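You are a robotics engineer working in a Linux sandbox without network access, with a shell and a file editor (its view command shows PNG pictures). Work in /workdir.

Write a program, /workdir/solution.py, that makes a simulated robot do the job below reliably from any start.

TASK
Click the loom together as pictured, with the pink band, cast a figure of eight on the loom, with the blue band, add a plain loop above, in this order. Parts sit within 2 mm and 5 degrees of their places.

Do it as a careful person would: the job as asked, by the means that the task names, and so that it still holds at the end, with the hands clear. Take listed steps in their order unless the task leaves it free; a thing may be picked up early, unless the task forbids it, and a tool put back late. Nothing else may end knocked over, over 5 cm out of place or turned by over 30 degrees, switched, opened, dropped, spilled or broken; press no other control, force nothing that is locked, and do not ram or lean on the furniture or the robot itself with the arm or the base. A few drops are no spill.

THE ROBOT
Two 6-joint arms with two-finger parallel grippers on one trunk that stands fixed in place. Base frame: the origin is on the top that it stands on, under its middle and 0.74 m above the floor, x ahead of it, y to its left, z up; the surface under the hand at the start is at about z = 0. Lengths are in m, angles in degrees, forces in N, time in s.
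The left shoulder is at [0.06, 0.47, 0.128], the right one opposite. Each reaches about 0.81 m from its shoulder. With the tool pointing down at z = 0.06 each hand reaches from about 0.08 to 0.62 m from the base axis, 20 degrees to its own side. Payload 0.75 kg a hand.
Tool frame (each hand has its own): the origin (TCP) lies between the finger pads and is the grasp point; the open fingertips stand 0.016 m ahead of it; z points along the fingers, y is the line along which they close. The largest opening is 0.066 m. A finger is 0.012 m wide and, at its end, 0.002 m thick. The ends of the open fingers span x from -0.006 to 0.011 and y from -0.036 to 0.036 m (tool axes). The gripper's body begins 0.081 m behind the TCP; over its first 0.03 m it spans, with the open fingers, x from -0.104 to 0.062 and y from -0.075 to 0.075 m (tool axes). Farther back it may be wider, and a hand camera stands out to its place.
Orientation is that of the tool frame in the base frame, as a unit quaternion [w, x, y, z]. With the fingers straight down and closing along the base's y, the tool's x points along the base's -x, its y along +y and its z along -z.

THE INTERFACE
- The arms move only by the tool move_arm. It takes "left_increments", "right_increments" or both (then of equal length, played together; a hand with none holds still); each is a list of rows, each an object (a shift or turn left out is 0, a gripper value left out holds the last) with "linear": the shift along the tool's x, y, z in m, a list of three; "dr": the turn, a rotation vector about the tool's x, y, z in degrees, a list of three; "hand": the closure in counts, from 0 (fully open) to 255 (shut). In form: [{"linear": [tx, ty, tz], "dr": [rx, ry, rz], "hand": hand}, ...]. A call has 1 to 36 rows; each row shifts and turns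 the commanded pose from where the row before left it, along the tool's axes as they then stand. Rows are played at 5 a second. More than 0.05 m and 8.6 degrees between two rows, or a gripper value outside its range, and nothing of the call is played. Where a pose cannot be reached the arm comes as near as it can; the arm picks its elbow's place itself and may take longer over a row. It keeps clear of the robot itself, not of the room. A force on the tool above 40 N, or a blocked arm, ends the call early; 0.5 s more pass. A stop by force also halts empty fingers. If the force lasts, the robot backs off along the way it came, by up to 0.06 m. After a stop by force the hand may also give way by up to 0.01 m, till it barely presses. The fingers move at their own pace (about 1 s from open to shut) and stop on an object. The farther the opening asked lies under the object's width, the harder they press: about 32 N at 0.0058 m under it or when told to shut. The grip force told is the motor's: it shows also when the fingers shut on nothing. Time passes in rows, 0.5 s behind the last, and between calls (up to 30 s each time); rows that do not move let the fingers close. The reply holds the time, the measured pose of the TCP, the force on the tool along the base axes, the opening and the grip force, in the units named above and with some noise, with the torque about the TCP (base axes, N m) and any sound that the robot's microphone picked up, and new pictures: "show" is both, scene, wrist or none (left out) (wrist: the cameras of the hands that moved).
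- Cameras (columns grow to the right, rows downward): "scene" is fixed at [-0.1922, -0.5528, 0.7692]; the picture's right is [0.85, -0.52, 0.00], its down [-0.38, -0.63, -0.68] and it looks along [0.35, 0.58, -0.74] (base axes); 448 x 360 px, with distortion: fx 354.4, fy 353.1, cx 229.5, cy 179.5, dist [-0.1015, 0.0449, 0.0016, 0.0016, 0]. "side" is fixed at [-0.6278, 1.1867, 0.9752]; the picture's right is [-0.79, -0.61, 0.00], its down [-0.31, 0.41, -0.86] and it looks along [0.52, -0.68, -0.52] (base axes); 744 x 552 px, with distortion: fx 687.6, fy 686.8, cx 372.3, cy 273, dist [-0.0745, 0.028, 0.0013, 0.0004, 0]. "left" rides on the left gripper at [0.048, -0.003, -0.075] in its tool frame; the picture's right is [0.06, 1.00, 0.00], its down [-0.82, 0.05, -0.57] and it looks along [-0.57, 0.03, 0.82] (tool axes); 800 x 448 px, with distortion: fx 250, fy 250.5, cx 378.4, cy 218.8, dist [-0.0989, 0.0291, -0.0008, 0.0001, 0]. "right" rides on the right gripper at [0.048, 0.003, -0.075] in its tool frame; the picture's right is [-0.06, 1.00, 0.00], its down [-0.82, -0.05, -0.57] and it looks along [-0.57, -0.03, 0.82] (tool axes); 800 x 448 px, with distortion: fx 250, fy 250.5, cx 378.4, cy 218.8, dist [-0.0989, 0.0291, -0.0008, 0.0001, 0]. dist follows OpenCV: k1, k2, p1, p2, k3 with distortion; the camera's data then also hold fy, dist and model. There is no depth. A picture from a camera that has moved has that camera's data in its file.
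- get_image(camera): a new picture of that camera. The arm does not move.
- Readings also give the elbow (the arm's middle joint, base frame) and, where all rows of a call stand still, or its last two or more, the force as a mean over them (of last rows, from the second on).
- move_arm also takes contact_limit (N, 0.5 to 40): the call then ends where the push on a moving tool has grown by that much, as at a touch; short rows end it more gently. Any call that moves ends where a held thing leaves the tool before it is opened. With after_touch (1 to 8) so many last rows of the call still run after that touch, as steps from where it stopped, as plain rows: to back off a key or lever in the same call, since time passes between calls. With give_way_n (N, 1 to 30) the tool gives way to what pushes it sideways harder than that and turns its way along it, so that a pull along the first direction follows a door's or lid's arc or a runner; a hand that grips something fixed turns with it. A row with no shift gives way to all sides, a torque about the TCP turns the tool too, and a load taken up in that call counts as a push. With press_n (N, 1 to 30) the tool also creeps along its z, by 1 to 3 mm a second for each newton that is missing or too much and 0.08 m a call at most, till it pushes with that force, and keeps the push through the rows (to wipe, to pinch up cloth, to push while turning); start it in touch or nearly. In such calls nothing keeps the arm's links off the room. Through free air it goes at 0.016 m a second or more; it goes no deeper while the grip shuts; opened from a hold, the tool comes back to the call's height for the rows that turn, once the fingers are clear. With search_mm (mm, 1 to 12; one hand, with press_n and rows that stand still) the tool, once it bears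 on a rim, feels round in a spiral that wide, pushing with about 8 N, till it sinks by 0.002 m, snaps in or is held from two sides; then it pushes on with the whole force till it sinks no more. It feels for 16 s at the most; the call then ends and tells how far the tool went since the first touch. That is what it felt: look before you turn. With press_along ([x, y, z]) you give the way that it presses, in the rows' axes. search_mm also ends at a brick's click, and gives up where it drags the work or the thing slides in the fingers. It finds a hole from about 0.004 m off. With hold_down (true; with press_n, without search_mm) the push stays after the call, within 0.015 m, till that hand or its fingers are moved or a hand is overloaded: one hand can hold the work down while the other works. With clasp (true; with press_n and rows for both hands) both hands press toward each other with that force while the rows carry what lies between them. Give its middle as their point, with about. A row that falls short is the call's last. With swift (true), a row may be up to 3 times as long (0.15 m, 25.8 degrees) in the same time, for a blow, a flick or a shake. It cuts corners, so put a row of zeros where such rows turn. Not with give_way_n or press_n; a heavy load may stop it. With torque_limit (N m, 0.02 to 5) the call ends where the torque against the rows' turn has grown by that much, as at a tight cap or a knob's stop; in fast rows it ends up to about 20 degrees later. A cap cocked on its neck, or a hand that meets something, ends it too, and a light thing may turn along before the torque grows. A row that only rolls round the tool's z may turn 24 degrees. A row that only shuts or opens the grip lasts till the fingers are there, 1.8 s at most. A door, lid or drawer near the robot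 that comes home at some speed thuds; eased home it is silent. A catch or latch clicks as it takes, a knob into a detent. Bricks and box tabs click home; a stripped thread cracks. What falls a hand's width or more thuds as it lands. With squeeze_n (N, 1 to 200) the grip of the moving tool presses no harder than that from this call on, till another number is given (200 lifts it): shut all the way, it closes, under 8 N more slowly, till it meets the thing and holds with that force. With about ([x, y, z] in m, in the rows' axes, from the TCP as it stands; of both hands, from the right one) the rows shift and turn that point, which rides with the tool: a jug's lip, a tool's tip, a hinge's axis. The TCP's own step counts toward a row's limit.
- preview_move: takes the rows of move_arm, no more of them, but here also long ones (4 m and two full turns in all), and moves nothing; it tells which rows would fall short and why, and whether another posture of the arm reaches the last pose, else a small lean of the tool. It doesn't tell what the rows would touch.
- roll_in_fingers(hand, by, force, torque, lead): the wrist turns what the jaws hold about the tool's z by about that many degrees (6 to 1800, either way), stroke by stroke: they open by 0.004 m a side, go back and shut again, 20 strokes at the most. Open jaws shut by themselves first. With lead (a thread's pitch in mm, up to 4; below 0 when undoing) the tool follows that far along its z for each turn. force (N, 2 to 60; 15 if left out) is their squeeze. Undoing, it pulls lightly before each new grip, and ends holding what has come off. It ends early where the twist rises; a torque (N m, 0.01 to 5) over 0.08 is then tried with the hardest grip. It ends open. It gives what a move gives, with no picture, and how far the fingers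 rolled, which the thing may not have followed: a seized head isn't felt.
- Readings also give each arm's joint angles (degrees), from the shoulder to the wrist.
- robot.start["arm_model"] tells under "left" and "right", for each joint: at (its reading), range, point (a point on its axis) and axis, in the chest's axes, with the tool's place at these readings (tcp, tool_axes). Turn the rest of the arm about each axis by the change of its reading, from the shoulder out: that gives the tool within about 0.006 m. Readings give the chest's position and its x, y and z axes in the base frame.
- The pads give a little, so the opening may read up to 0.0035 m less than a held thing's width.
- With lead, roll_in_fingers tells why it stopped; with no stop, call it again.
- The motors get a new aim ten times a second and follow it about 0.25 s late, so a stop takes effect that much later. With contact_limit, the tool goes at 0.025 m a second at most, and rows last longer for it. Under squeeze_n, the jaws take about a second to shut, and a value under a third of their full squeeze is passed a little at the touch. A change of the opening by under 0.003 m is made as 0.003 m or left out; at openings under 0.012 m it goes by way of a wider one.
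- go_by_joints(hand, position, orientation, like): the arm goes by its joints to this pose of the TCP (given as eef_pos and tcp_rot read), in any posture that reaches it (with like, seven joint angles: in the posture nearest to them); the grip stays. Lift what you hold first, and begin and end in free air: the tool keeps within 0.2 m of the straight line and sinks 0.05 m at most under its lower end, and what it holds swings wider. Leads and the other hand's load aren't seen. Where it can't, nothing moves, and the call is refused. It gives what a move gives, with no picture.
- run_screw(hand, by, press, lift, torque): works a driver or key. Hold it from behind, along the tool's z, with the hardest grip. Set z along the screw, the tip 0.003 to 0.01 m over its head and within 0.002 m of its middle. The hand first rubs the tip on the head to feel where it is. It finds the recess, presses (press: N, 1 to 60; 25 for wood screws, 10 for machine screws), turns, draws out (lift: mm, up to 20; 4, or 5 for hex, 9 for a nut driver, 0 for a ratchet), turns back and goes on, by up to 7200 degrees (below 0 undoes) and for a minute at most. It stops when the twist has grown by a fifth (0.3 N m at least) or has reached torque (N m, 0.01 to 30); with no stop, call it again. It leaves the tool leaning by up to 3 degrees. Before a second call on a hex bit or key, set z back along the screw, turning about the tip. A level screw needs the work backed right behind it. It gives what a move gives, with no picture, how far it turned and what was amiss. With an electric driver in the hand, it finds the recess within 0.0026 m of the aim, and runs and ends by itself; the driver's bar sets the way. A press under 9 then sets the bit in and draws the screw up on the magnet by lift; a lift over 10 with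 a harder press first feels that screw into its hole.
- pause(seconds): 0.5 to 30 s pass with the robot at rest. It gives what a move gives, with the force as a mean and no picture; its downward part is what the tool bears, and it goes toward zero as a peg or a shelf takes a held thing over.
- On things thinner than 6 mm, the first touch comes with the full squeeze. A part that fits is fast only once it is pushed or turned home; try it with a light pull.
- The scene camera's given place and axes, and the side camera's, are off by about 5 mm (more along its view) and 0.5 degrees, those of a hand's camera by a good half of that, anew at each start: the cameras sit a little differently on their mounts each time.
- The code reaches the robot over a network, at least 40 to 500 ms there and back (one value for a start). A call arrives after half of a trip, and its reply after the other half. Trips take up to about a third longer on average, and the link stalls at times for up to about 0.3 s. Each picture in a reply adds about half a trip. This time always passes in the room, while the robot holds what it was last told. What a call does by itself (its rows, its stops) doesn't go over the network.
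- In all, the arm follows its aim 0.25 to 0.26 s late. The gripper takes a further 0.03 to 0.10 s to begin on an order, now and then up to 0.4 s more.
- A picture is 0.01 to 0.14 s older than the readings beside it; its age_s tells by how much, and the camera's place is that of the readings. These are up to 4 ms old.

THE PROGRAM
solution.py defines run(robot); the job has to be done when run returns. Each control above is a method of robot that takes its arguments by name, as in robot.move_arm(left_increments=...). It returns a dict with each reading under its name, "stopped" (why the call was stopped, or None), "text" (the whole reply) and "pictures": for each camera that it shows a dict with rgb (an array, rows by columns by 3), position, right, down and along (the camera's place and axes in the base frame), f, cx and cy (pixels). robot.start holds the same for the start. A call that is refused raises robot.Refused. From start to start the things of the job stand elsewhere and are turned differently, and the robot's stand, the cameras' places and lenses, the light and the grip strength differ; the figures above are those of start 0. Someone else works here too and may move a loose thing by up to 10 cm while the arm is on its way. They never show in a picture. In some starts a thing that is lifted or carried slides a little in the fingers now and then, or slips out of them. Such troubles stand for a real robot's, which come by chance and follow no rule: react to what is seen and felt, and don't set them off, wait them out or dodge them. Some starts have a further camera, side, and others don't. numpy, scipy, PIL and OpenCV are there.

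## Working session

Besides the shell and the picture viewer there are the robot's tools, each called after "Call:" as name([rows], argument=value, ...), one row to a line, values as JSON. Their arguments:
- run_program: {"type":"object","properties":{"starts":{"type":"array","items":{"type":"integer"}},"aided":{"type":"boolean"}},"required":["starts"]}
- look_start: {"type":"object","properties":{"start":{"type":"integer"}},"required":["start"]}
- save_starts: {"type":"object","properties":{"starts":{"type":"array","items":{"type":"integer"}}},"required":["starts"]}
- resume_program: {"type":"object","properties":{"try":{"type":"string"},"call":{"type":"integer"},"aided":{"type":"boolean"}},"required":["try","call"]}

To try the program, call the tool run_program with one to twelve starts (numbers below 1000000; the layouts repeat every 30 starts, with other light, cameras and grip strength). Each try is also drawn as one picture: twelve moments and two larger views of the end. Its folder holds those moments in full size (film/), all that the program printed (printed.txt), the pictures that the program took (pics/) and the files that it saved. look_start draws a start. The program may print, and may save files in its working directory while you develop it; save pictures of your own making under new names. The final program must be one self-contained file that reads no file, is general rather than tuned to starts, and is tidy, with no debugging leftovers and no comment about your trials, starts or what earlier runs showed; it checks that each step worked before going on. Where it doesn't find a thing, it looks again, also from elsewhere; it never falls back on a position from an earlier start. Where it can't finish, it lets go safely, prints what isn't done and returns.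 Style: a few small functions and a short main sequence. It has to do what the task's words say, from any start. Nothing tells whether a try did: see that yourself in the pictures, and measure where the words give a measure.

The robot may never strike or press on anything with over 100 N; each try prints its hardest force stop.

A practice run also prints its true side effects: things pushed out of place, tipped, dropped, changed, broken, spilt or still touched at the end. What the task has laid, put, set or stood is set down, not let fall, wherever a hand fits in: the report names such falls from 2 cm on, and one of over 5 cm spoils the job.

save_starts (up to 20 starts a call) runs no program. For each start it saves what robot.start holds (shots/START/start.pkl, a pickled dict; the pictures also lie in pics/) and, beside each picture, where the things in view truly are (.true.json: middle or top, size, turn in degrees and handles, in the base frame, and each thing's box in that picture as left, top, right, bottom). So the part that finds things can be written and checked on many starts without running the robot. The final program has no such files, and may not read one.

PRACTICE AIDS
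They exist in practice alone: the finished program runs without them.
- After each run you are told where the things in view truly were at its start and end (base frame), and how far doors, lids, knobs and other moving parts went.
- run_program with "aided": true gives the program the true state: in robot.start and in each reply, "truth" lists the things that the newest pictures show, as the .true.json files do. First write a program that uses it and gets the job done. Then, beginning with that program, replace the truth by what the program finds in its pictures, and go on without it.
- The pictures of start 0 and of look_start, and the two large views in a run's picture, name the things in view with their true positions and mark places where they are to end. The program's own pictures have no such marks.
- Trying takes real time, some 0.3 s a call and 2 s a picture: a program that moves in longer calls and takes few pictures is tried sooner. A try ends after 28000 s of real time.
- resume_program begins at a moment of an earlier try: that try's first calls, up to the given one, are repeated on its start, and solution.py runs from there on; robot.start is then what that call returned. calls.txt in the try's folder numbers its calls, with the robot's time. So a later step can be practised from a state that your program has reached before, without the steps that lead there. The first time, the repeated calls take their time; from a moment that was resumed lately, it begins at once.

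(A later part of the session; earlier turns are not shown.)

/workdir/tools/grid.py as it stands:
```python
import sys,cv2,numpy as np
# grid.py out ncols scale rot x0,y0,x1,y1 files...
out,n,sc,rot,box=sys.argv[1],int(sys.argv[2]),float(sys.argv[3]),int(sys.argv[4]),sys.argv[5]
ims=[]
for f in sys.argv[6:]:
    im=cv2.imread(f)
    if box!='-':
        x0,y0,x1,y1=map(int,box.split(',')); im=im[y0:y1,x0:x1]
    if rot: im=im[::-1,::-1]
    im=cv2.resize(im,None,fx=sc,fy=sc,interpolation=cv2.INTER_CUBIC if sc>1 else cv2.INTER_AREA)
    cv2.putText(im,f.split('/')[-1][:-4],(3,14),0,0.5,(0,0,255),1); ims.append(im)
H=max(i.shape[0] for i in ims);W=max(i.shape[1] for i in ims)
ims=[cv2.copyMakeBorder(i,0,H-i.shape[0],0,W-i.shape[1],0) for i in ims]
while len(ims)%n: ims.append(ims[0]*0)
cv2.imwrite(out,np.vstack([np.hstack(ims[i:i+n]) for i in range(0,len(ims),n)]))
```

View /workdir/v/a.png

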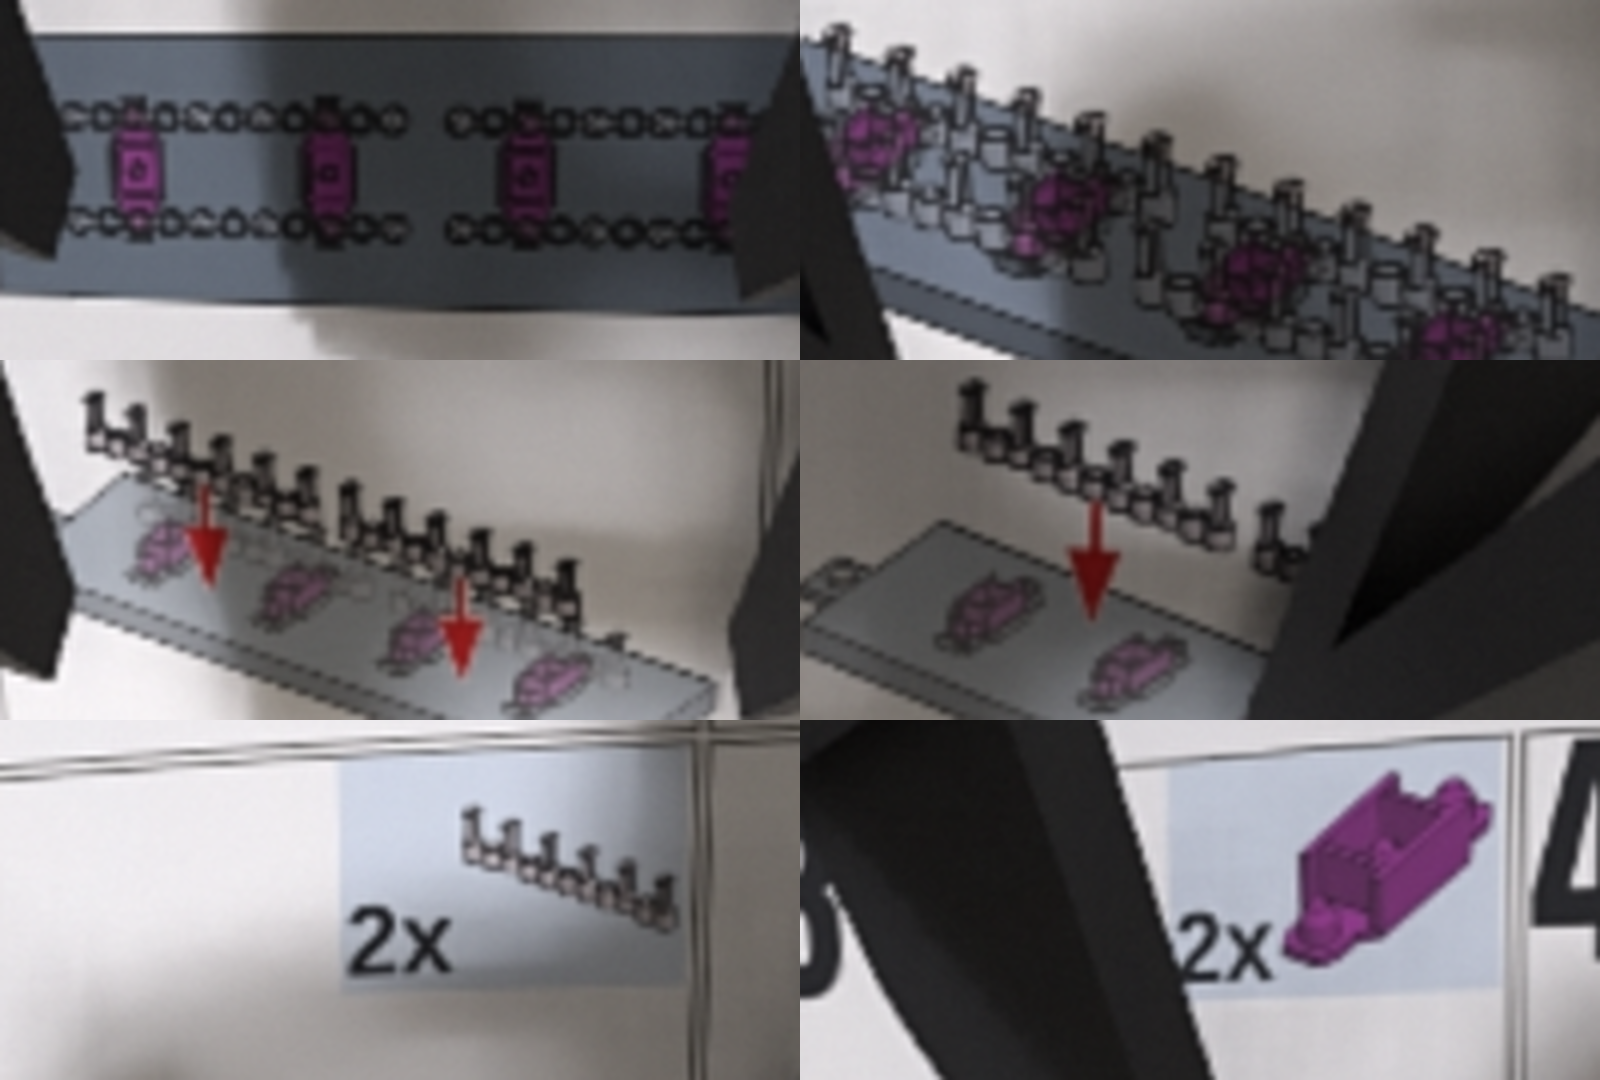

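```bash
cd /workdir; cat > tools/kin.py <<'E'
import numpy as np
from scipy.spatial.transform import Rotation as Rot
def q2R(q): return Rot.from_quat([q[1],q[2],q[3],q[0]]).as_matrix()
def rot(axis,a):
    c,s=np.cos(np.radians(a)),np.sin(np.radians(a))
    return np.array({'x':[[1,0,0],[0,c,-s],[0,s,c]],'y':[[c,0,s],[0,1,0],[-s,0,c]],'z':[[c,-s,0],[s,c,0],[0,0,1]]}[axis],float)
DOWN=np.diag([-1.,1,-1])
SG={'left':1,'right':-1}
UP=np.array([0.05955,0,0.3]); FORE=0.3; HAND=0.2
def fk(side,q):
    # q: 6 joints deg
    s=SG[side]
    R=rot('z',-s*q[0]); p=np.array([0.06,0.47*s,0.128])
    R=R@rot('y',q[1]); p=p+R@UP
    R=R@rot('y',q[2]-90); p=p+R@[FORE,0,0]
    R=R@rot('x',-s*q[3])@rot('y',q[4]); p=p+R@[HAND,0,0]
    R=R@rot('x',-s*q[5])
    return p,R@np.array([[0,0,1],[0,1,0],[-1,0,0.]])
def ik(side,p,R):
    s=SG[side]
    w=p-HAND*R[:,2]-[0.06,0.47*s,0.128]
    az=np.degrees(np.arctan2(w[1],w[0])); r=np.hypot(w[0],w[1]); d=np.hypot(r,w[2]); a=np.linalg.norm(UP)
    c=(a*a+d*d-FORE**2)/(2*a*d)
    if abs(c)>1: return None
    el=np.degrees(np.arctan2(w[2],r)+np.arccos(c))
    q1=np.degrees(np.arctan2(UP[2],UP[0]))-el
    e=a*np.array([np.cos(np.radians(el)),np.sin(np.radians(el))])
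    q2=90-np.degrees(np.arctan2(w[2]-e[1],r-e[0]))-q1
    M=(rot('z',az)@rot('y',q1+q2-90)).T@R@np.array([[0,0,1],[0,1,0],[-1,0,0.]]).T
    q4=np.degrees(np.arccos(np.clip(M[0,0],-1,1)))
    q3=np.degrees(np.arctan2(M[1,0],-M[2,0])); q5=np.degrees(np.arctan2(M[0,1],M[0,2]))
    return np.array([-s*az,q1,q2,-s*q3,q4,-s*q5])
def joints(o,side): return np.delete(o[side+'_joint angles'],2)
E
cat > tools/t1.py <<'E'
import pickle,sys; sys.path.insert(0,'tools')
from kin import *
np.set_printoptions(precision=2,suppress=True,linewidth=200)
log=pickle.load(open('runs/005_start0/log.pkl','rb'))
for e in log:
    if e['tag'] in('board',):
        s=e['side'];o=e['o'];q=joints(o,s);p,R=fk(s,q);pm=np.array(o[s+'_eef_pos']);Rm=q2R(o[s+'_tcp_rot'])
        print(s,q,(p-pm)*1e3,Rot.from_matrix(R@Rm.T).as_rotvec(degrees=True),ik(s,pm,Rm)-q)
E
python3 tools/t1.py
```

```text
left [70.9 12.6 99.5 -0.1 69.2 71. ] [-0.19  0.08 -0.63] [ 0.11 -0.01 -0.05] [-0.04 -0.08 -0.01  0.05 -0.01 -0.01]
left [64.7 24.6 83.7 18.  81.6 60.6] [-0.14  0.34 -0.04] [-0.05  0.05 -0.12] [ 0.02  0.05 -0.11 -0.04  0.03  0.17]
left [ 70.7  18.7 103.3   0.6  60.3  70.5] [-0.55  0.14 -0.44] [ 0.05 -0.01 -0.12] [-0.08 -0.02 -0.07  0.03  0.04  0.03]
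left [73.1 26.7 89.1  0.1 64.9 72.9] [-0.24 -0.16  0.1 ] [-0.04 -0.05 -0.04] [-0.05  0.03 -0.03  0.04  0.06 -0.03]
left [  76.9   26.7   90.3    0.1   65.1 -101.7] [-0.08  0.22 -0.41] [-0.03 -0.03 -0.05] [-0.02  0.03 -0.13  0.03  0.14  0.02]
left [ 84.9  13.8 102.4 -21.6  65.8 -85.2] [ 0.6  0.3 -0.7] [ 0.06 -0.18  0.04] [ 0.   -0.07 -0.09  0.22  0.07 -0.16]
left [ 73.5  26.3  88.8   0.1  66.2 -17.2] [-0.12  0.54 -0.85] [ 0.16  0.06 -0.01] [ 0.01 -0.08 -0.05 -0.01 -0.05  0.02]
left [ 74.8  32.1  67.5  -5.  100.5 -15.3] [ 0.33  0.33 -0.62] [ 0.1   0.04 -0.05] [ 0.04 -0.05 -0.06  0.02  0.01  0.1 ]
left [ 71.2  19.3 100.3   0.4  62.8 131. ] [ 0.06 -0.18 -0.55] [0.02 0.   0.09] [ 0.   -0.09  0.02 -0.    0.05 -0.09]
left [ 73.3  24.8  87.1   0.2  68.7 118.3] [-0.24 -0.5  -0.13] [-0.07 -0.02  0.05] [-0.05 -0.04  0.03 -0.    0.07 -0.09]
left [70.4 25.5 86.6  4.3 77.5 24.2] [ 0.19  0.06 -0.52] [ 0.02 -0.01  0.07] [ 0.02 -0.05 -0.03  0.01  0.06 -0.05]
left [61.  33.9 72.9 29.8 92.6 56.8] [-0.63 -0.18  0.23] [-0.08  0.06 -0.11] [-0.05  0.02 -0.02 -0.07 -0.01  0.09]
left [ 73.3  26.9  86.5   0.   69.1 -61.4] [-0.02  0.47 -0.76] [0.09 0.   0.02] [ 0.   -0.03 -0.11  0.02  0.06 -0.02]
left [ 79.6  23.9  92.2 -16.5  62.9  86.9] [ 0.05 -0.05 -0.42] [ 0.07  0.06 -0.12] [ 0.03 -0.07  0.04 -0.06 -0.01  0.18]
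right [ 68.3   8.1 105.8   0.   67.   68.2] [ 0.18  0.07 -0.1 ] [ 0.08 -0.01  0.1 ] [ 0.03  0.02 -0.04 -0.02  0.11  0.14]
right [62.2 20.5 90.2 17.4 80.2 57.4] [-0.19  0.37 -0.45] [ 0.06 -0.07  0.16] [-0.07 -0.05  0.    0.04  0.1   0.11]
right [ 68.   14.5 109.1   0.3  58.6  67.8] [-0.06  0.1   0.07] [ 0.01 -0.08  0.04] [-0.05  0.02 -0.01  0.09  0.03 -0.06]
right [71.1 22.5 96.1  0.  62.5 71.2] [-0.12 -0.27 -0.7 ] [-0.01  0.01  0.01] [ 0.   -0.02 -0.12 -0.01  0.12  0.02]
right [  74.9   22.2   97.7   -0.1   62.  -103.6] [ 0.01  0.08 -0.28] [ 0.08 -0.07  0.15] [-0.03  0.02 -0.09  0.06  0.17  0.1 ]
right [ 83.3   8.6 109.2 -22.2  63.4 -85.9] [ 0.61 -0.01 -0.32] [-0.02 -0.1   0.03] [ 0.04 -0.05 -0.03  0.13  0.07 -0.02]
right [ 71.4  21.8  96.2  -0.1  63.2 -19.2] [ 0.22 -0.23 -0.37] [-0.03 -0.02 -0.  ] [ 0.02 -0.02 -0.05  0.03  0.04  0.01]
right [ 73.   26.3  77.   -5.7  96.5 -16.7] [-0.34  0.02  0.03] [ 0.03  0.01 -0.04] [-0.03  0.03 -0.04 -0.04  0.02 -0.07]
right [ 68.6  15.  106.4   0.3  60.7 128.4] [ 0.03 -0.13 -0.7 ] [-0.07 -0.02  0.05] [-0.01 -0.09 -0.03  0.05  0.05  0.01]
right [ 71.2  20.   94.8  -0.1  65.8 116.6] [-0.01  0.52  0.12] [ 0.08 -0.05  0.03] [-0.03 -0.02  0.06  0.03  0.06 -0.01]
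right [68.1 21.  93.7  3.9 75.4 21.9] [ 0.07 -0.04 -0.42] [-0.05 -0.03  0.15] [-0.02 -0.06  0.    0.06  0.02  0.11]
right [58.4 29.5 80.3 28.7 91.1 53.4] [-0.25 -0.28  0.23] [0.08 0.02 0.02] [ 0.01  0.11 -0.15 -0.04  0.06  0.08]
right [ 71.2  22.1  93.8  -0.2  66.4 -63.4] [-0.06 -0.26 -0.52] [-0.14 -0.06 -0.03] [-0.04 -0.07 -0.01  0.11 -0.04 -0.12]
right [ 77.8  19.2  99.6 -17.   59.9  86.1] [0.16 0.06 0.18] [ 0.01 -0.01 -0.01] [ 0.02  0.01  0.03  0.   -0.02  0.01]
```

```bash
cd /workdir; cat > tools/t1.py <<'E'
import pickle,sys; sys.path.insert(0,'tools')
from kin import *
np.set_printoptions(precision=2,suppress=True,linewidth=200)
log=pickle.load(open('runs/005_start0/log.pkl','rb'))
q0=None
for e in log:
    if e['side']=='right' and e['tag']!='gbj':
        s=e['side'];o=e['o'];q=joints(o,s);pm=np.array(o[s+'_eef_pos']);Rm=q2R(o[s+'_tcp_rot'])
        qc=ik(s,e['cp'],e['cR'])
        if e['tag']=='board': print(e['tag'],qc,q-qc); continue
        if q0 is None: q0=qc
        print(e['tag'],(qc-q0)[[0,1,2,4]],(q-q0)[[0,1,2,4]],q-qc)
E
python3 tools/t1.py
```

```text
board [ 68.2    7.98 104.93   0.    67.08  68.2 ] [ 0.1   0.12  0.87  0.   -0.08  0.  ]
board [61.88 20.24 89.41 17.81 80.54 57.35] [ 0.32  0.26  0.79 -0.41 -0.34  0.05]
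board [ 68.2   12.32 109.55  -0.    58.13  68.2 ] [-0.2   2.18 -0.45  0.3   0.47 -0.4 ]
board [71.15 21.95 95.65 -0.   62.4  71.15] [-0.05  0.55  0.45  0.    0.1   0.05]
board [  74.98   20.06   97.62   -0.     62.32 -104.02] [-0.08  2.14  0.08 -0.1  -0.32  0.42]
board [ 83.43   6.63 109.3  -22.29  63.85 -85.69] [-0.13  1.97 -0.1   0.09 -0.45 -0.21]
board [ 71.15  21.52  95.27  -0.    63.21 -18.85] [ 0.25  0.28  0.93 -0.1  -0.01 -0.35]
board [ 73.02  26.22  75.88  -5.78  97.06 -16.73] [-0.02  0.08  1.12  0.08 -0.56  0.03]
board [ 68.75  12.87 106.52   0.    60.61 128.75] [-0.15  2.13 -0.12  0.3   0.09 -0.35]
board [ 71.15  19.92  93.61   0.    66.47 116.15] [ 0.05  0.08  1.19 -0.1  -0.67  0.45]
board [67.87 20.75 92.92  3.99 75.59 21.56] [ 0.23  0.25  0.78 -0.09 -0.19  0.34]
board [58.15 29.29 79.52 29.17 91.29 53.54] [ 0.25  0.21  0.78 -0.47 -0.19 -0.14]
board [ 71.15  19.92  93.61   0.    66.47 -63.85] [ 0.05  2.18  0.19 -0.2  -0.07  0.45]
board [ 77.85  18.93  98.73 -16.95  60.22  86.05] [-0.05  0.27  0.87 -0.05 -0.32  0.05]
sweep0 [0. 0. 0. 0.] [ 0.29  0.22  1.16 -0.48] [ 0.29  0.22  1.16 -0.1  -0.48  0.39]
sweep0 [-0.24  0.13 -0.21  0.08] [-0.01  0.32  0.86 -0.28] [ 0.23  0.19  1.07 -0.1  -0.36  0.33]
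sweep0 [-0.47  0.27 -0.43  0.15] [-0.21  0.52  0.66 -0.28] [ 0.27  0.25  1.08 -0.1  -0.44  0.27]
sweep0 [-0.71  0.41 -0.64  0.23] [-0.51  0.62  0.46 -0.18] [ 0.2   0.22  1.1  -0.1  -0.41  0.3 ]
sweep0 [-0.94  0.55 -0.86  0.31] [-0.71  0.82  0.26 -0.18] [ 0.24  0.28  1.12 -0.1  -0.49  0.34]
sweep0 [-1.18  0.69 -1.08  0.39] [-0.91  0.92  0.06 -0.08] [ 0.27  0.24  1.14 -0.1  -0.48  0.37]
sweep0 [-0.94  0.55 -0.86  0.31] [-1.01  0.92 -0.04 -0.08] [-0.06  0.38  0.82 -0.1  -0.39  0.14]
sweep0 [-0.71  0.41 -0.64  0.23] [-0.81  1.02 -0.04 -0.08] [-0.1   0.62  0.6  -0.1  -0.31 -0.1 ]
sweep0 [-0.47  0.27 -0.43  0.15] [-0.61  1.02 -0.04 -0.08] [-0.13  0.75  0.38 -0.1  -0.24 -0.13]
sweep0 [-0.24  0.13 -0.21  0.08] [-0.41  1.02  0.06 -0.08] [-0.17  0.89  0.27 -0.1  -0.16 -0.17]
sweep0 [0. 0. 0. 0.] [-0.11  1.02  0.06 -0.18] [-0.11  1.02  0.06 -0.1  -0.18 -0.21]
sweep0 [ 0.24 -0.13  0.21 -0.08] [ 0.09  1.02  0.26 -0.18] [-0.15  1.16  0.05 -0.   -0.11 -0.15]
sweep0 [ 0.48 -0.26  0.41 -0.15] [ 0.29  1.02  0.46 -0.28] [-0.18  1.29  0.04 -0.   -0.13 -0.18]
sweep0 [ 0.72 -0.39  0.62 -0.22] [ 0.59  1.02  0.76 -0.28] [-0.12  1.42  0.14 -0.   -0.06 -0.12]
sweep0 [ 0.96 -0.52  0.82 -0.29] [ 0.79  1.02  0.86 -0.38] [-0.16  1.55  0.04 -0.   -0.09 -0.16]
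sweep0 [ 1.2  -0.65  1.01 -0.37] [ 1.09  0.92  1.16 -0.58] [-0.1   1.57  0.14 -0.   -0.22 -0.1 ]
sweep0 [ 1.44 -0.77  1.21 -0.44] [ 1.29  0.92  1.36 -0.58] [-0.15  1.7   0.15 -0.   -0.15 -0.15]
sweep0 [ 1.68 -0.9   1.4  -0.5 ] [ 1.49  0.92  1.56 -0.68] [-0.19  1.82  0.16 -0.   -0.18 -0.19]
sweep0 [ 1.44 -0.77  1.21 -0.44] [ 1.49  0.92  1.66 -0.68] [ 0.05  1.7   0.45 -0.   -0.25  0.05]
sweep0 [ 1.2  -0.65  1.01 -0.37] [ 1.39  0.92  1.66 -0.68] [ 0.2   1.57  0.64 -0.   -0.32  0.2 ]
sweep0 [ 0.96 -0.52  0.82 -0.29] [ 1.19  0.92  1.66 -0.68] [ 0.24  1.45  0.84 -0.   -0.39  0.34]
sweep0 [ 0.72 -0.39  0.62 -0.22] [ 0.89  0.92  1.56 -0.68] [ 0.18  1.32  0.94 -0.   -0.46  0.38]
sweep0 [ 0.48 -0.26  0.41 -0.15] [ 0.69  0.92  1.36 -0.58] [ 0.22  1.19  0.94 -0.   -0.43  0.32]
sweep0 [ 0.24 -0.13  0.21 -0.08] [ 0.39  0.92  1.16 -0.48] [ 0.15  1.06  0.95 -0.   -0.41  0.25]
sweep1 [ 0.33  0.21 -0.34  0.12] [ 0.39  0.92  0.86 -0.48] [ 0.06  0.71  1.19 -0.   -0.6   0.16]
sweep1 [ 0.42  0.56 -0.89  0.32] [ 0.39  0.92  0.16 -0.08] [-0.03  0.36  1.04 -0.   -0.4   0.07]
sweep1 [ 0.51  0.92 -1.44  0.53] [ 0.39  1.12 -0.34  0.12] [-0.11  0.21  1.1  -0.   -0.41 -0.01]
sweep1 [ 0.59  1.27 -2.    0.73] [ 0.49  1.42 -0.74  0.22] [-0.1   0.16  1.25 -0.   -0.51 -0.1 ]
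sweep1 [ 0.68  1.62 -2.56  0.94] [ 0.59  1.92 -1.44  0.42] [-0.09  0.3   1.12 -0.   -0.52 -0.09]
sweep1 [ 0.77  1.98 -3.13  1.15] [ 0.69  2.12 -2.04  0.72] [-0.08  0.15  1.08 -0.   -0.43 -0.08]
sweep1 [ 0.68  1.62 -2.56  0.94] [ 0.69  2.12 -2.04  0.72] [ 0.01  0.5   0.52 -0.   -0.22  0.01]
sweep1 [ 0.59  1.27 -2.    0.73] [ 0.69  2.12 -2.04  0.72] [ 0.1   0.86 -0.05 -0.   -0.01  0.1 ]
sweep1 [ 0.51  0.92 -1.44  0.53] [ 0.69  2.12 -1.44  0.52] [ 0.19  1.21 -0.   -0.   -0.01  0.19]
sweep1 [ 0.42  0.56 -0.89  0.32] [ 0.59  2.12 -0.74  0.22] [ 0.17  1.56  0.14 -0.   -0.1   0.27]
sweep1 [ 0.33  0.21 -0.34  0.12] [ 0.59  2.12 -0.24  0.02] [ 0.26  1.91  0.09 -0.   -0.1   0.36]
sweep1 [ 0.24 -0.13  0.21 -0.08] [ 0.39  2.12  0.26 -0.08] [ 0.15  2.26  0.05 -0.   -0.01  0.25]
sweep1 [ 0.15 -0.48  0.75 -0.27] [ 0.39  1.92  0.76 -0.38] [ 0.25  2.4   0.01 -0.   -0.11  0.35]
sweep1 [ 0.05 -0.82  1.29 -0.46] [ 0.19  1.42  1.46 -0.58] [ 0.14  2.25  0.17 -0.   -0.12  0.24]
sweep1 [-0.04 -1.17  1.82 -0.65] [ 0.19  1.22  1.86 -0.78] [ 0.23  2.39  0.03 -0.   -0.13  0.33]
sweep1 [-0.13 -1.51  2.35 -0.84] [-0.01  0.82  2.46 -0.98] [ 0.12  2.34  0.1  -0.   -0.14  0.22]
sweep1 [-0.23 -1.85  2.88 -1.03] [-0.01  0.52  2.76 -0.98] [ 0.22  2.38 -0.12 -0.    0.05  0.32]
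sweep1 [-0.32 -2.19  3.4  -1.21] [-0.21  0.22  3.36 -1.28] [ 0.11  2.42 -0.04 -0.   -0.07  0.21]
sweep1 [-0.23 -1.85  2.88 -1.03] [-0.21  0.22  3.46 -1.28] [ 0.02  2.08  0.58 -0.   -0.25  0.12]
sweep1 [-0.13 -1.51  2.35 -0.84] [-0.21  0.22  3.46 -1.28] [-0.08  1.74  1.1  -0.   -0.44  0.02]
sweep1 [-0.04 -1.17  1.82 -0.65] [-0.11  0.12  2.86 -1.08] [-0.07  1.29  1.03 -0.   -0.43 -0.07]
sweep1 [ 0.05 -0.82  1.29 -0.46] [-0.01  0.12  2.46 -0.88] [-0.06  0.95  1.17 -0.   -0.42 -0.16]
sweep1 [ 0.15 -0.48  0.75 -0.27] [-0.01  0.12  1.96 -0.78] [-0.15  0.6   1.21 -0.   -0.51 -0.15]
sweep1 [ 0.24 -0.13  0.21 -0.08] [ 0.09  0.12  1.46 -0.58] [-0.15  0.26  1.25 -0.   -0.51 -0.15]
sweep2 [ 0.24 -0.3  -0.13  0.43] [ 0.19  0.22  1.06 -0.08] [-0.05  0.52  1.18 -0.   -0.51 -0.05]
sweep2 [ 0.24 -0.46 -0.47  0.93] [0.19 0.22 0.76 0.42] [-0.05  0.69  1.23 -0.   -0.52 -0.05]
sweep2 [ 0.24 -0.62 -0.82  1.44] [0.19 0.22 0.36 1.02] [-0.05  0.84  1.18 -0.   -0.42 -0.05]
sweep2 [ 0.24 -0.77 -1.18  1.95] [0.19 0.22 0.06 1.42] [-0.05  1.    1.23 -0.   -0.53 -0.05]
sweep2 [ 0.24 -0.92 -1.54  2.46] [ 0.19  0.22 -0.24  1.92] [-0.05  1.15  1.3  -0.   -0.54 -0.05]
sweep2 [ 0.24 -1.06 -1.91  2.97] [ 0.19  0.22 -0.84  2.52] [-0.05  1.29  1.07 -0.   -0.46 -0.05]
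sweep2 [ 0.24 -0.92 -1.54  2.46] [ 0.19  0.22 -0.94  2.42] [-0.05  1.15  0.6  -0.   -0.04 -0.05]
sweep2 [ 0.24 -0.77 -1.18  1.95] [ 0.19  0.22 -0.94  2.02] [-0.05  1.    0.23 -0.    0.07 -0.05]
sweep2 [ 0.24 -0.62 -0.82  1.44] [ 0.19  0.22 -0.84  1.42] [-0.05  0.84 -0.02 -0.   -0.02 -0.05]
sweep2 [ 0.24 -0.46 -0.47  0.93] [ 0.19  0.22 -0.54  1.02] [-0.05  0.69 -0.07 -0.    0.08 -0.05]
sweep2 [ 0.24 -0.3  -0.13  0.43] [ 0.19  0.22 -0.04  0.42] [-0.05  0.52  0.08 -0.   -0.01 -0.05]
sweep2 [ 0.24 -0.13  0.21 -0.08] [ 0.19  0.22 -0.04  0.12] [-0.05  0.36 -0.25 -0.    0.19 -0.05]
sweep2 [ 0.24  0.04  0.54 -0.58] [ 0.19  0.32  0.36 -0.48] [-0.05  0.29 -0.18 -0.    0.1  -0.05]
sweep2 [ 0.24  0.21  0.86 -1.08] [ 0.19  0.42  0.96 -1.08] [-0.05  0.21  0.09 -0.   -0.   -0.05]
sweep2 [ 0.24  0.4   1.18 -1.58] [ 0.19  0.52  1.26 -1.48] [-0.05  0.13  0.07 -0.    0.1  -0.05]
sweep2 [ 0.24  0.58  1.49 -2.07] [ 0.29  0.72  1.66 -2.18] [ 0.05  0.14  0.16 -0.   -0.11 -0.05]
sweep2 [ 0.24  0.77  1.8  -2.57] [ 0.29  0.92  1.96 -2.68] [ 0.05  0.15  0.16 -0.   -0.11 -0.05]
sweep2 [ 0.24  0.96  2.1  -3.06] [ 0.29  1.22  2.06 -2.98] [ 0.05  0.26 -0.04 -0.    0.08 -0.05]
sweep2 [ 0.24  0.77  1.8  -2.57] [ 0.29  1.22  2.26 -3.08] [ 0.05  0.45  0.46 -0.   -0.51 -0.05]
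sweep2 [ 0.24  0.58  1.49 -2.07] [ 0.29  1.22  2.26 -2.48] [ 0.05  0.64  0.76 -0.   -0.41 -0.05]
sweep2 [ 0.24  0.4   1.18 -1.58] [ 0.19  1.22  2.16 -1.98] [-0.05  0.83  0.97 -0.   -0.4  -0.05]
sweep2 [ 0.24  0.21  0.86 -1.08] [ 0.19  1.22  2.06 -1.58] [-0.05  1.01  1.19 -0.   -0.5  -0.05]
sweep2 [ 0.24  0.04  0.54 -0.58] [ 0.19  1.22  1.76 -1.08] [-0.05  1.19  1.22 -0.   -0.5  -0.05]
sweep2 [ 0.24 -0.13  0.21 -0.08] [ 0.19  1.22  1.46 -0.58] [-0.05  1.36  1.25 -0.   -0.51 -0.05]
```

```bash
cd /workdir; P=runs/005_start0/pics; python3 tools/grid.py v/a.png 3 0.7 0 - $P/{119,121,122,123,124,126,127,128,129,131,132,133}_right.png
```

```text
(no output)
```

View /workdir/v/a.png

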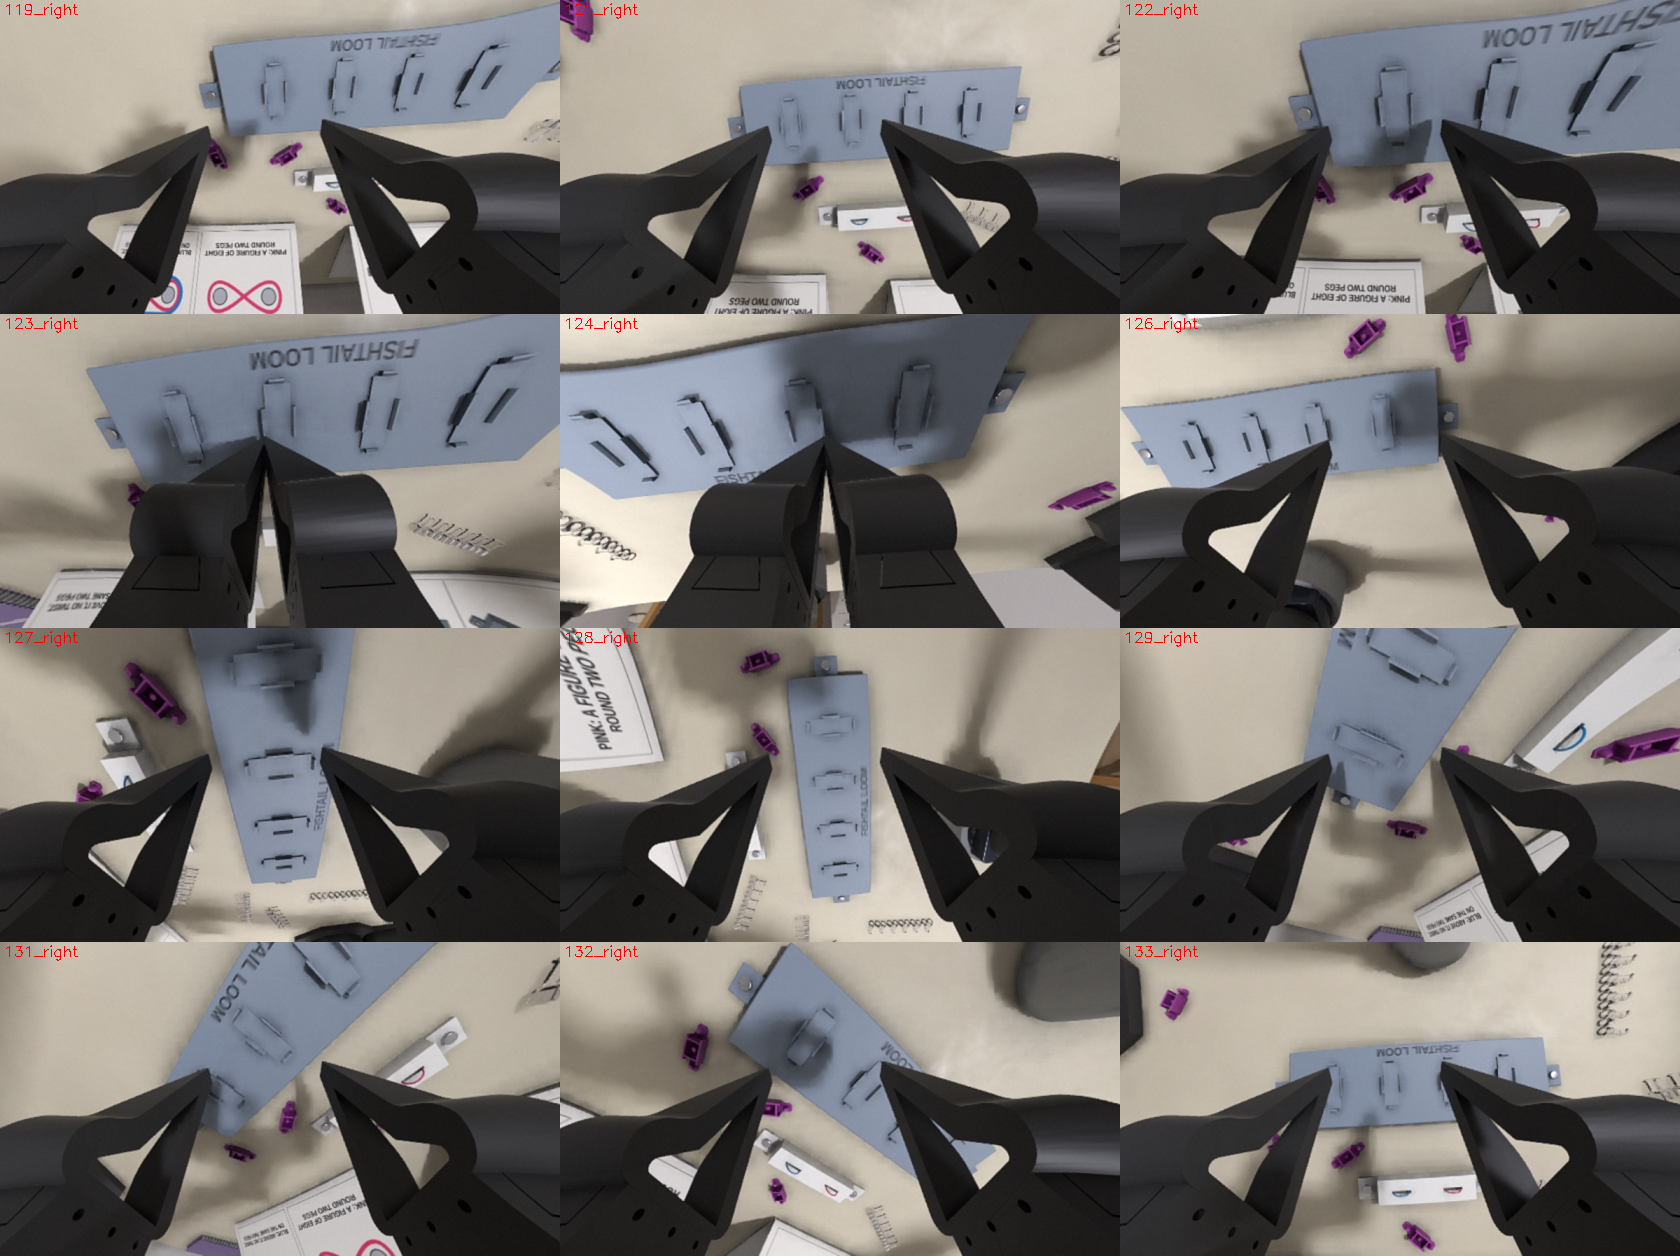

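```bash
cd /workdir; cat > tools/vis0.py <<'E'
import numpy as np, cv2, json
from scipy.spatial.transform import Rotation as Rot
def load(f):
    d=json.load(open(f[:-4]+'.json')); d['rgb']=cv2.imread(f)[...,::-1].copy(); return d
def T_(R=np.eye(3),p=(0,0,0)):
    T=np.eye(4); T[:3,:3]=R; T[:3,3]=p; return T
def exp6(v): return T_(cv2.Rodrigues(np.array(v[3:],float))[0],v[:3])
def log6(T): return np.r_[T[:3,3],cv2.Rodrigues(T[:3,:3])[0].ravel()]
def ap(T,P): return P@T[:3,:3].T+T[:3,3]
inv=np.linalg.inv
def campose(d):
    R=np.array([d['right'],d['down'],d['along']]).T; u,_,v=np.linalg.svd(R); return T_(u@v,d['position'])
def proj(d,C):
    z=np.maximum(C[...,2],1e-3); x=C[...,0]/z; y=C[...,1]/z; k1,k2,p1,p2,k3=d['dist']; r=x*x+y*y
    g=1+r*(k1+r*(k2+r*k3))
    return np.stack([d['cx']+d['f']*(x*g+2*p1*x*y+p2*(r+2*x*x)),d['cy']+d['fy']*(y*g+p1*(r+2*y*y)+2*p2*x*y)],-1)
def rays(d,uv):
    K=np.array([[d['f'],0,d['cx']],[0,d['fy'],d['cy']],[0,0,1]])
    n=cv2.undistortPointsIter(np.array(uv,float).reshape(-1,1,2),K,np.array(d['dist'],float),None,None,(3,50,1e-9)).reshape(-1,2)
    return np.c_[n,np.ones(len(n))]
def samp(img,uv):
    return cv2.remap(img,uv[...,0].astype(np.float32),uv[...,1].astype(np.float32),cv2.INTER_LINEAR,borderValue=0)
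def ortho(d,Tcam,x0,x1,y0,y1,z,res):
    # picture: up=+x, left=+y
    X,Y=np.meshgrid(np.arange(x1,x0,-res),np.arange(y1,y0,-res),indexing='ij')
    uv=proj(d,ap(inv(Tcam),np.stack([X,Y,X*0+z],-1)))
    return cv2.remap(d['rgb'],uv[...,0].astype(np.float32),uv[...,1].astype(np.float32),cv2.INTER_CUBIC)
def outline(eye,W,L,H):
    P=[];Tn=[];N=[];K=[]
    for ax,half,other in((0,W,L),(1,L,W)):
        for s in(-1,1):
            t=np.arange(-other+0.004,other-0.003,0.002)
            if ax==1: t=t[abs(t)>0.015]
            z=0 if s*eye[ax]>half else H
            p=np.zeros((len(t),3));p[:,ax]=s*half;p[:,1-ax]=t;p[:,2]=z
            n=np.zeros(3);n[ax]=s;tt=np.zeros(3);tt[1-ax]=1
            P.append(p);N+= [n]*len(t);Tn+=[tt]*len(t);K+=[ax*4+(s>0)*2+(z>0)]*len(t)
    return np.vstack(P),np.array(Tn),np.array(N),np.array(K)
def edges(d,Tc,P,Tn,N,reach):
    Ti=inv(Tc);C=ap(Ti,P);uv=proj(d,C);t=proj(d,ap(Ti,P+1e-4*Tn))-uv;n=np.c_[t[:,1],-t[:,0]];n/=np.linalg.norm(n,axis=1)[:,None]+1e-12
    n*=np.sign(((proj(d,ap(Ti,P+1e-4*N))-uv)*n).sum(1))[:,None]
    s=np.arange(-reach-4,reach+4.1,0.5)
    I=samp(d['rgb'].astype(np.float32),uv[:,None]+s[None,:,None]*n[:,None])
    c=np.log(I[...,2]+4)-np.log(I[...,0]+4); b=I.mean(-1)
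    k=6
    g=c[:,:-2*k]-c[:,2*k:]; okk=(c[:,:-2*k]>0.12)&(c[:,2*k:]<0.0)&(b[:,2*k:]>45)&(b[:,:-2*k]>35)
    g2=(c[:,k-2:-k-2]-c[:,k+2:-k+2])*okk
    j=g2.argmax(1);i=np.arange(len(P));ok=(g2[i,j]>0.08)&(C[:,2]>0.02)&(uv[:,0]>8)&(uv[:,0]<792)&(uv[:,1]>8)&(uv[:,1]<440)
    w=c[i[:,None],j[:,None]+np.arange(2*k+1)];f=(w-w[:,-1:])/(w[:,:1]-w[:,-1:]+1e-9)
    off=s[j]+0.5*(np.clip(f,0,1).sum(1)-0.5)
    return uv+off[:,None]*n,n,ok
def fitboard(d,T0,dims,reaches=(40,25,12,6,4,3)):
    T=T0.copy()
    for reach in reaches:
        P,Tn,N,K=outline(T[:3,3],*dims);m,n,ok=edges(d,T,P,Tn,N,reach);P,m,n,K=P[ok],m[ok],n[ok],K[ok]
        for it in range(4):
            f=lambda T:((proj(d,ap(inv(T),P))-m)*n).sum(1)
            r=f(T);J=np.stack([(f(T@exp6(e*1e-5))-r)/1e-5 for e in np.eye(6)],1)
            w=1/(1+(r/(reach/4))**2);Wp=np.diag(1/np.array([.01]*3+[.07]*3)**2)*(4 if reach>6 else 0.3)
            Hs=J.T@(w[:,None]*J)+Wp
            T=T@exp6(-np.linalg.solve(Hs,J.T@(w*r)+Wp@log6(inv(T0)@T)))
    return T,(P,m,n,K,f(T),Hs)
E
cat > tools/t2.py <<'E'
import sys,glob,pickle; sys.path.insert(0,'tools')
from vis0 import *
from scipy.optimize import least_squares
np.set_printoptions(precision=2,suppress=True,linewidth=200)
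fs=[f for f in sorted(glob.glob('runs/005_start0/pics/*t.png')) if int(f.split('/')[-1][:3])>=15]
B=T_(p=[0.185,-0.03,0]);dims=[0.042,0.14,0.012]
D=[load(f) for f in fs];T0=[inv(B)@campose(d) for d in D];Ts=list(T0)
for rnd in range(3):
    obs=[]
    for i,d in enumerate(D):
        Ts[i],o=fitboard(d,Ts[i],dims,(40,25,12,6,4,3) if rnd==0 else (6,4,3));obs.append(o)
    def res(x):
        out=[]
        for i,d in enumerate(D):
            P,m,n,K=obs[i][:4];P=P.copy();P[K>=4,1]=np.sign(P[K>=4,1])*x[0];P[K%2==1,2]=x[1]
            P[K%2==0,0]+=np.sign(P[K%2==0,0])*x[2]*(K[K%2==0]<4);P[K%2==0,1]+=np.sign(P[K%2==0,1])*x[2]*(K[K%2==0]>=4)
            dd=dict(d)
            out.append(((proj(dd,ap(inv(Ts[i]@exp6(x[3+6*i:9+6*i])),P))-m)*n).sum(1));out.append(x[3+6*i:9+6*i]*np.array([30]*3+[5]*3))
        return np.concatenate(out)
    x=least_squares(res,np.r_[dims[1:],0,np.zeros(6*len(D))],loss='soft_l1',f_scale=0.3,x_scale=1e-3,max_nfev=15).x
    print(x[:3]*1e3);dims[1:]=x[:2]
    Ts=[T@exp6(x[3+6*i:9+6*i]) for i,T in enumerate(Ts)]
for i,d in enumerate(D):
    o=obs[i];E=Ts[i]@inv(T0[i]);print(fs[i][-13:],len(o[0]),'rms %.2f'%np.sqrt(np.median(o[4]**2)),(Ts[i][:3,3]-T0[i][:3,3])*1e3,np.degrees(log6(E)[3:]),np.sqrt(np.diag(inv(o[5])))*np.array([1e3]*3+[57]*3))
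pickle.dump((fs,Ts,T0,dims),open('v/cal5.pkl','wb'))
E
time python3 tools/t2.py
```

```text
[140.82  11.67  -0.66]
[140.82  11.73  -0.69]
[140.82  11.79  -0.7 ]
/015_left.png 222 rms 0.10 [ 2.46 -1.01 -4.54] [ 1.61 -3.31 -2.48] [0.45 5.17 1.06 1.72 0.12 0.11]
/016_left.png 222 rms 0.19 [19.14 26.04 -5.99] [-6.88  3.27 -0.18] [0.75 3.64 1.12 1.24 0.21 0.15]
/017_left.png 158 rms 0.12 [12.47 18.62  1.25] [-10.28   2.74  -1.74] [0.79 6.78 0.67 3.15 0.34 0.34]
/019_left.png 164 rms 0.10 [ 0.88 -5.57 -3.4 ] [ 2.44 -3.52 -2.75] [0.57 0.62 0.22 0.26 0.09 0.07]
/020_left.png 77 rms 0.27 [ 4.58 -1.41  4.2 ] [-1.02  0.56  0.22] [13.    6.1   6.06  2.53  2.83  0.07]
/022_left.png 260 rms 0.12 [-4.03 -7.12  2.71] [ 0.85 -3.47 -2.65] [0.34 0.54 0.3  0.18 0.08 0.04]
/023_left.png 269 rms 0.09 [-1.56 -5.33 -1.36] [ 1.35 -3.9  -2.55] [0.83 0.72 0.42 0.07 0.32 0.21]
/025_left.png 316 rms 0.12 [-1.48 -5.38 -1.2 ] [ 1.25 -3.63 -1.64] [1.48 0.58 0.28 0.12 0.42 0.11]
/026_left.png 98 rms 0.08 [-0.89 -0.2  -4.28] [ 1.86 -2.98 -2.87] [1.09 0.61 0.32 0.29 0.43 0.25]
/028_left.png 160 rms 0.08 [-0.99 -0.59 -5.27] [ 1.83 -3.51 -2.45] [1.49 1.39 0.35 0.54 0.48 0.35]
/029_left.png 235 rms 0.08 [ 3.05 -3.24 -3.21] [ 1.64 -2.62 -2.46] [1.42 1.59 0.3  0.6  0.54 0.22]
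/030_left.png 236 rms 0.09 [-3.   -1.28 -8.9 ] [ 2.18 -3.04 -2.42] [0.7  1.99 0.35 0.66 0.14 0.09]
/032_left.png 234 rms 0.14 [-2.42 -4.69 -0.07] [ 1.23 -3.32 -2.49] [0.57 0.85 0.15 0.3  0.24 0.15]
/033_left.png 109 rms 0.12 [ 1.64 -7.52 -0.12] [ 2.   -2.89 -1.9 ] [12.95  6.71  4.8   2.38  2.86  0.52]
119_right.png 278 rms 0.11 [-2.93 -2.49  4.69] [-0.08  2.34 -1.67] [0.58 1.99 0.35 0.63 0.12 0.08]
121_right.png 257 rms 0.11 [ 1.41 -2.29  8.8 ] [ 0.68  3.   -1.23] [0.74 0.91 0.29 0.28 0.14 0.06]
122_right.png 163 rms 0.11 [-0.84 -3.18  4.66] [-0.08  2.56 -2.15] [0.42 1.22 0.14 0.54 0.1  0.06]
123_right.png 219 rms 0.12 [ 0.24 -3.05  4.44] [-0.32  2.81 -1.92] [0.42 0.48 0.12 0.22 0.07 0.04]
124_right.png 196 rms 0.10 [ 7.54 -8.55 -1.27] [-0.09  2.76 -2.01] [0.35 0.42 0.08 0.19 0.06 0.03]
126_right.png 257 rms 0.11 [ 7.29 -9.47 -0.93] [-0.77  2.47 -2.11] [0.41 0.7  0.26 0.23 0.08 0.04]
127_right.png 250 rms 0.08 [  1.76 -10.1    2.23] [-0.07  2.62 -1.8 ] [0.85 0.73 0.48 0.09 0.32 0.22]
128_right.png 324 rms 0.11 [ 0.82 -8.65  3.62] [-0.07  2.67 -1.16] [1.57 0.66 0.24 0.13 0.43 0.12]
129_right.png 124 rms 0.08 [ 3.21 -0.8   3.31] [-0.18  2.85 -1.92] [1.64 1.08 0.52 0.39 0.62 0.45]
131_right.png 178 rms 0.09 [ 3.93 -0.73  3.88] [-0.2   3.48 -1.63] [3.87 4.01 1.11 1.4  1.37 1.  ]
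132_right.png 222 rms 0.09 [-0.5  -5.9   5.33] [ 0.05  2.74 -1.65] [0.61 1.15 0.23 0.41 0.21 0.12]
133_right.png 236 rms 0.15 [ 5.17 -4.56  9.92] [ 1.48  3.38 -1.18] [1.13 2.59 0.5  0.78 0.21 0.07]
134_right.png 200 rms 0.13 [  6.28 -10.6   -1.38] [ 0.2   3.51 -1.84] [1.86 2.68 0.31 0.84 0.72 0.52]
136_right.png 170 rms 0.17 [ 0.44 -4.7   1.6 ] [-0.8   2.78 -2.22] [0.68 0.71 0.19 0.3  0.12 0.06]
real	0m16.624s
user	0m21.244s
sys	0m0.259s
```

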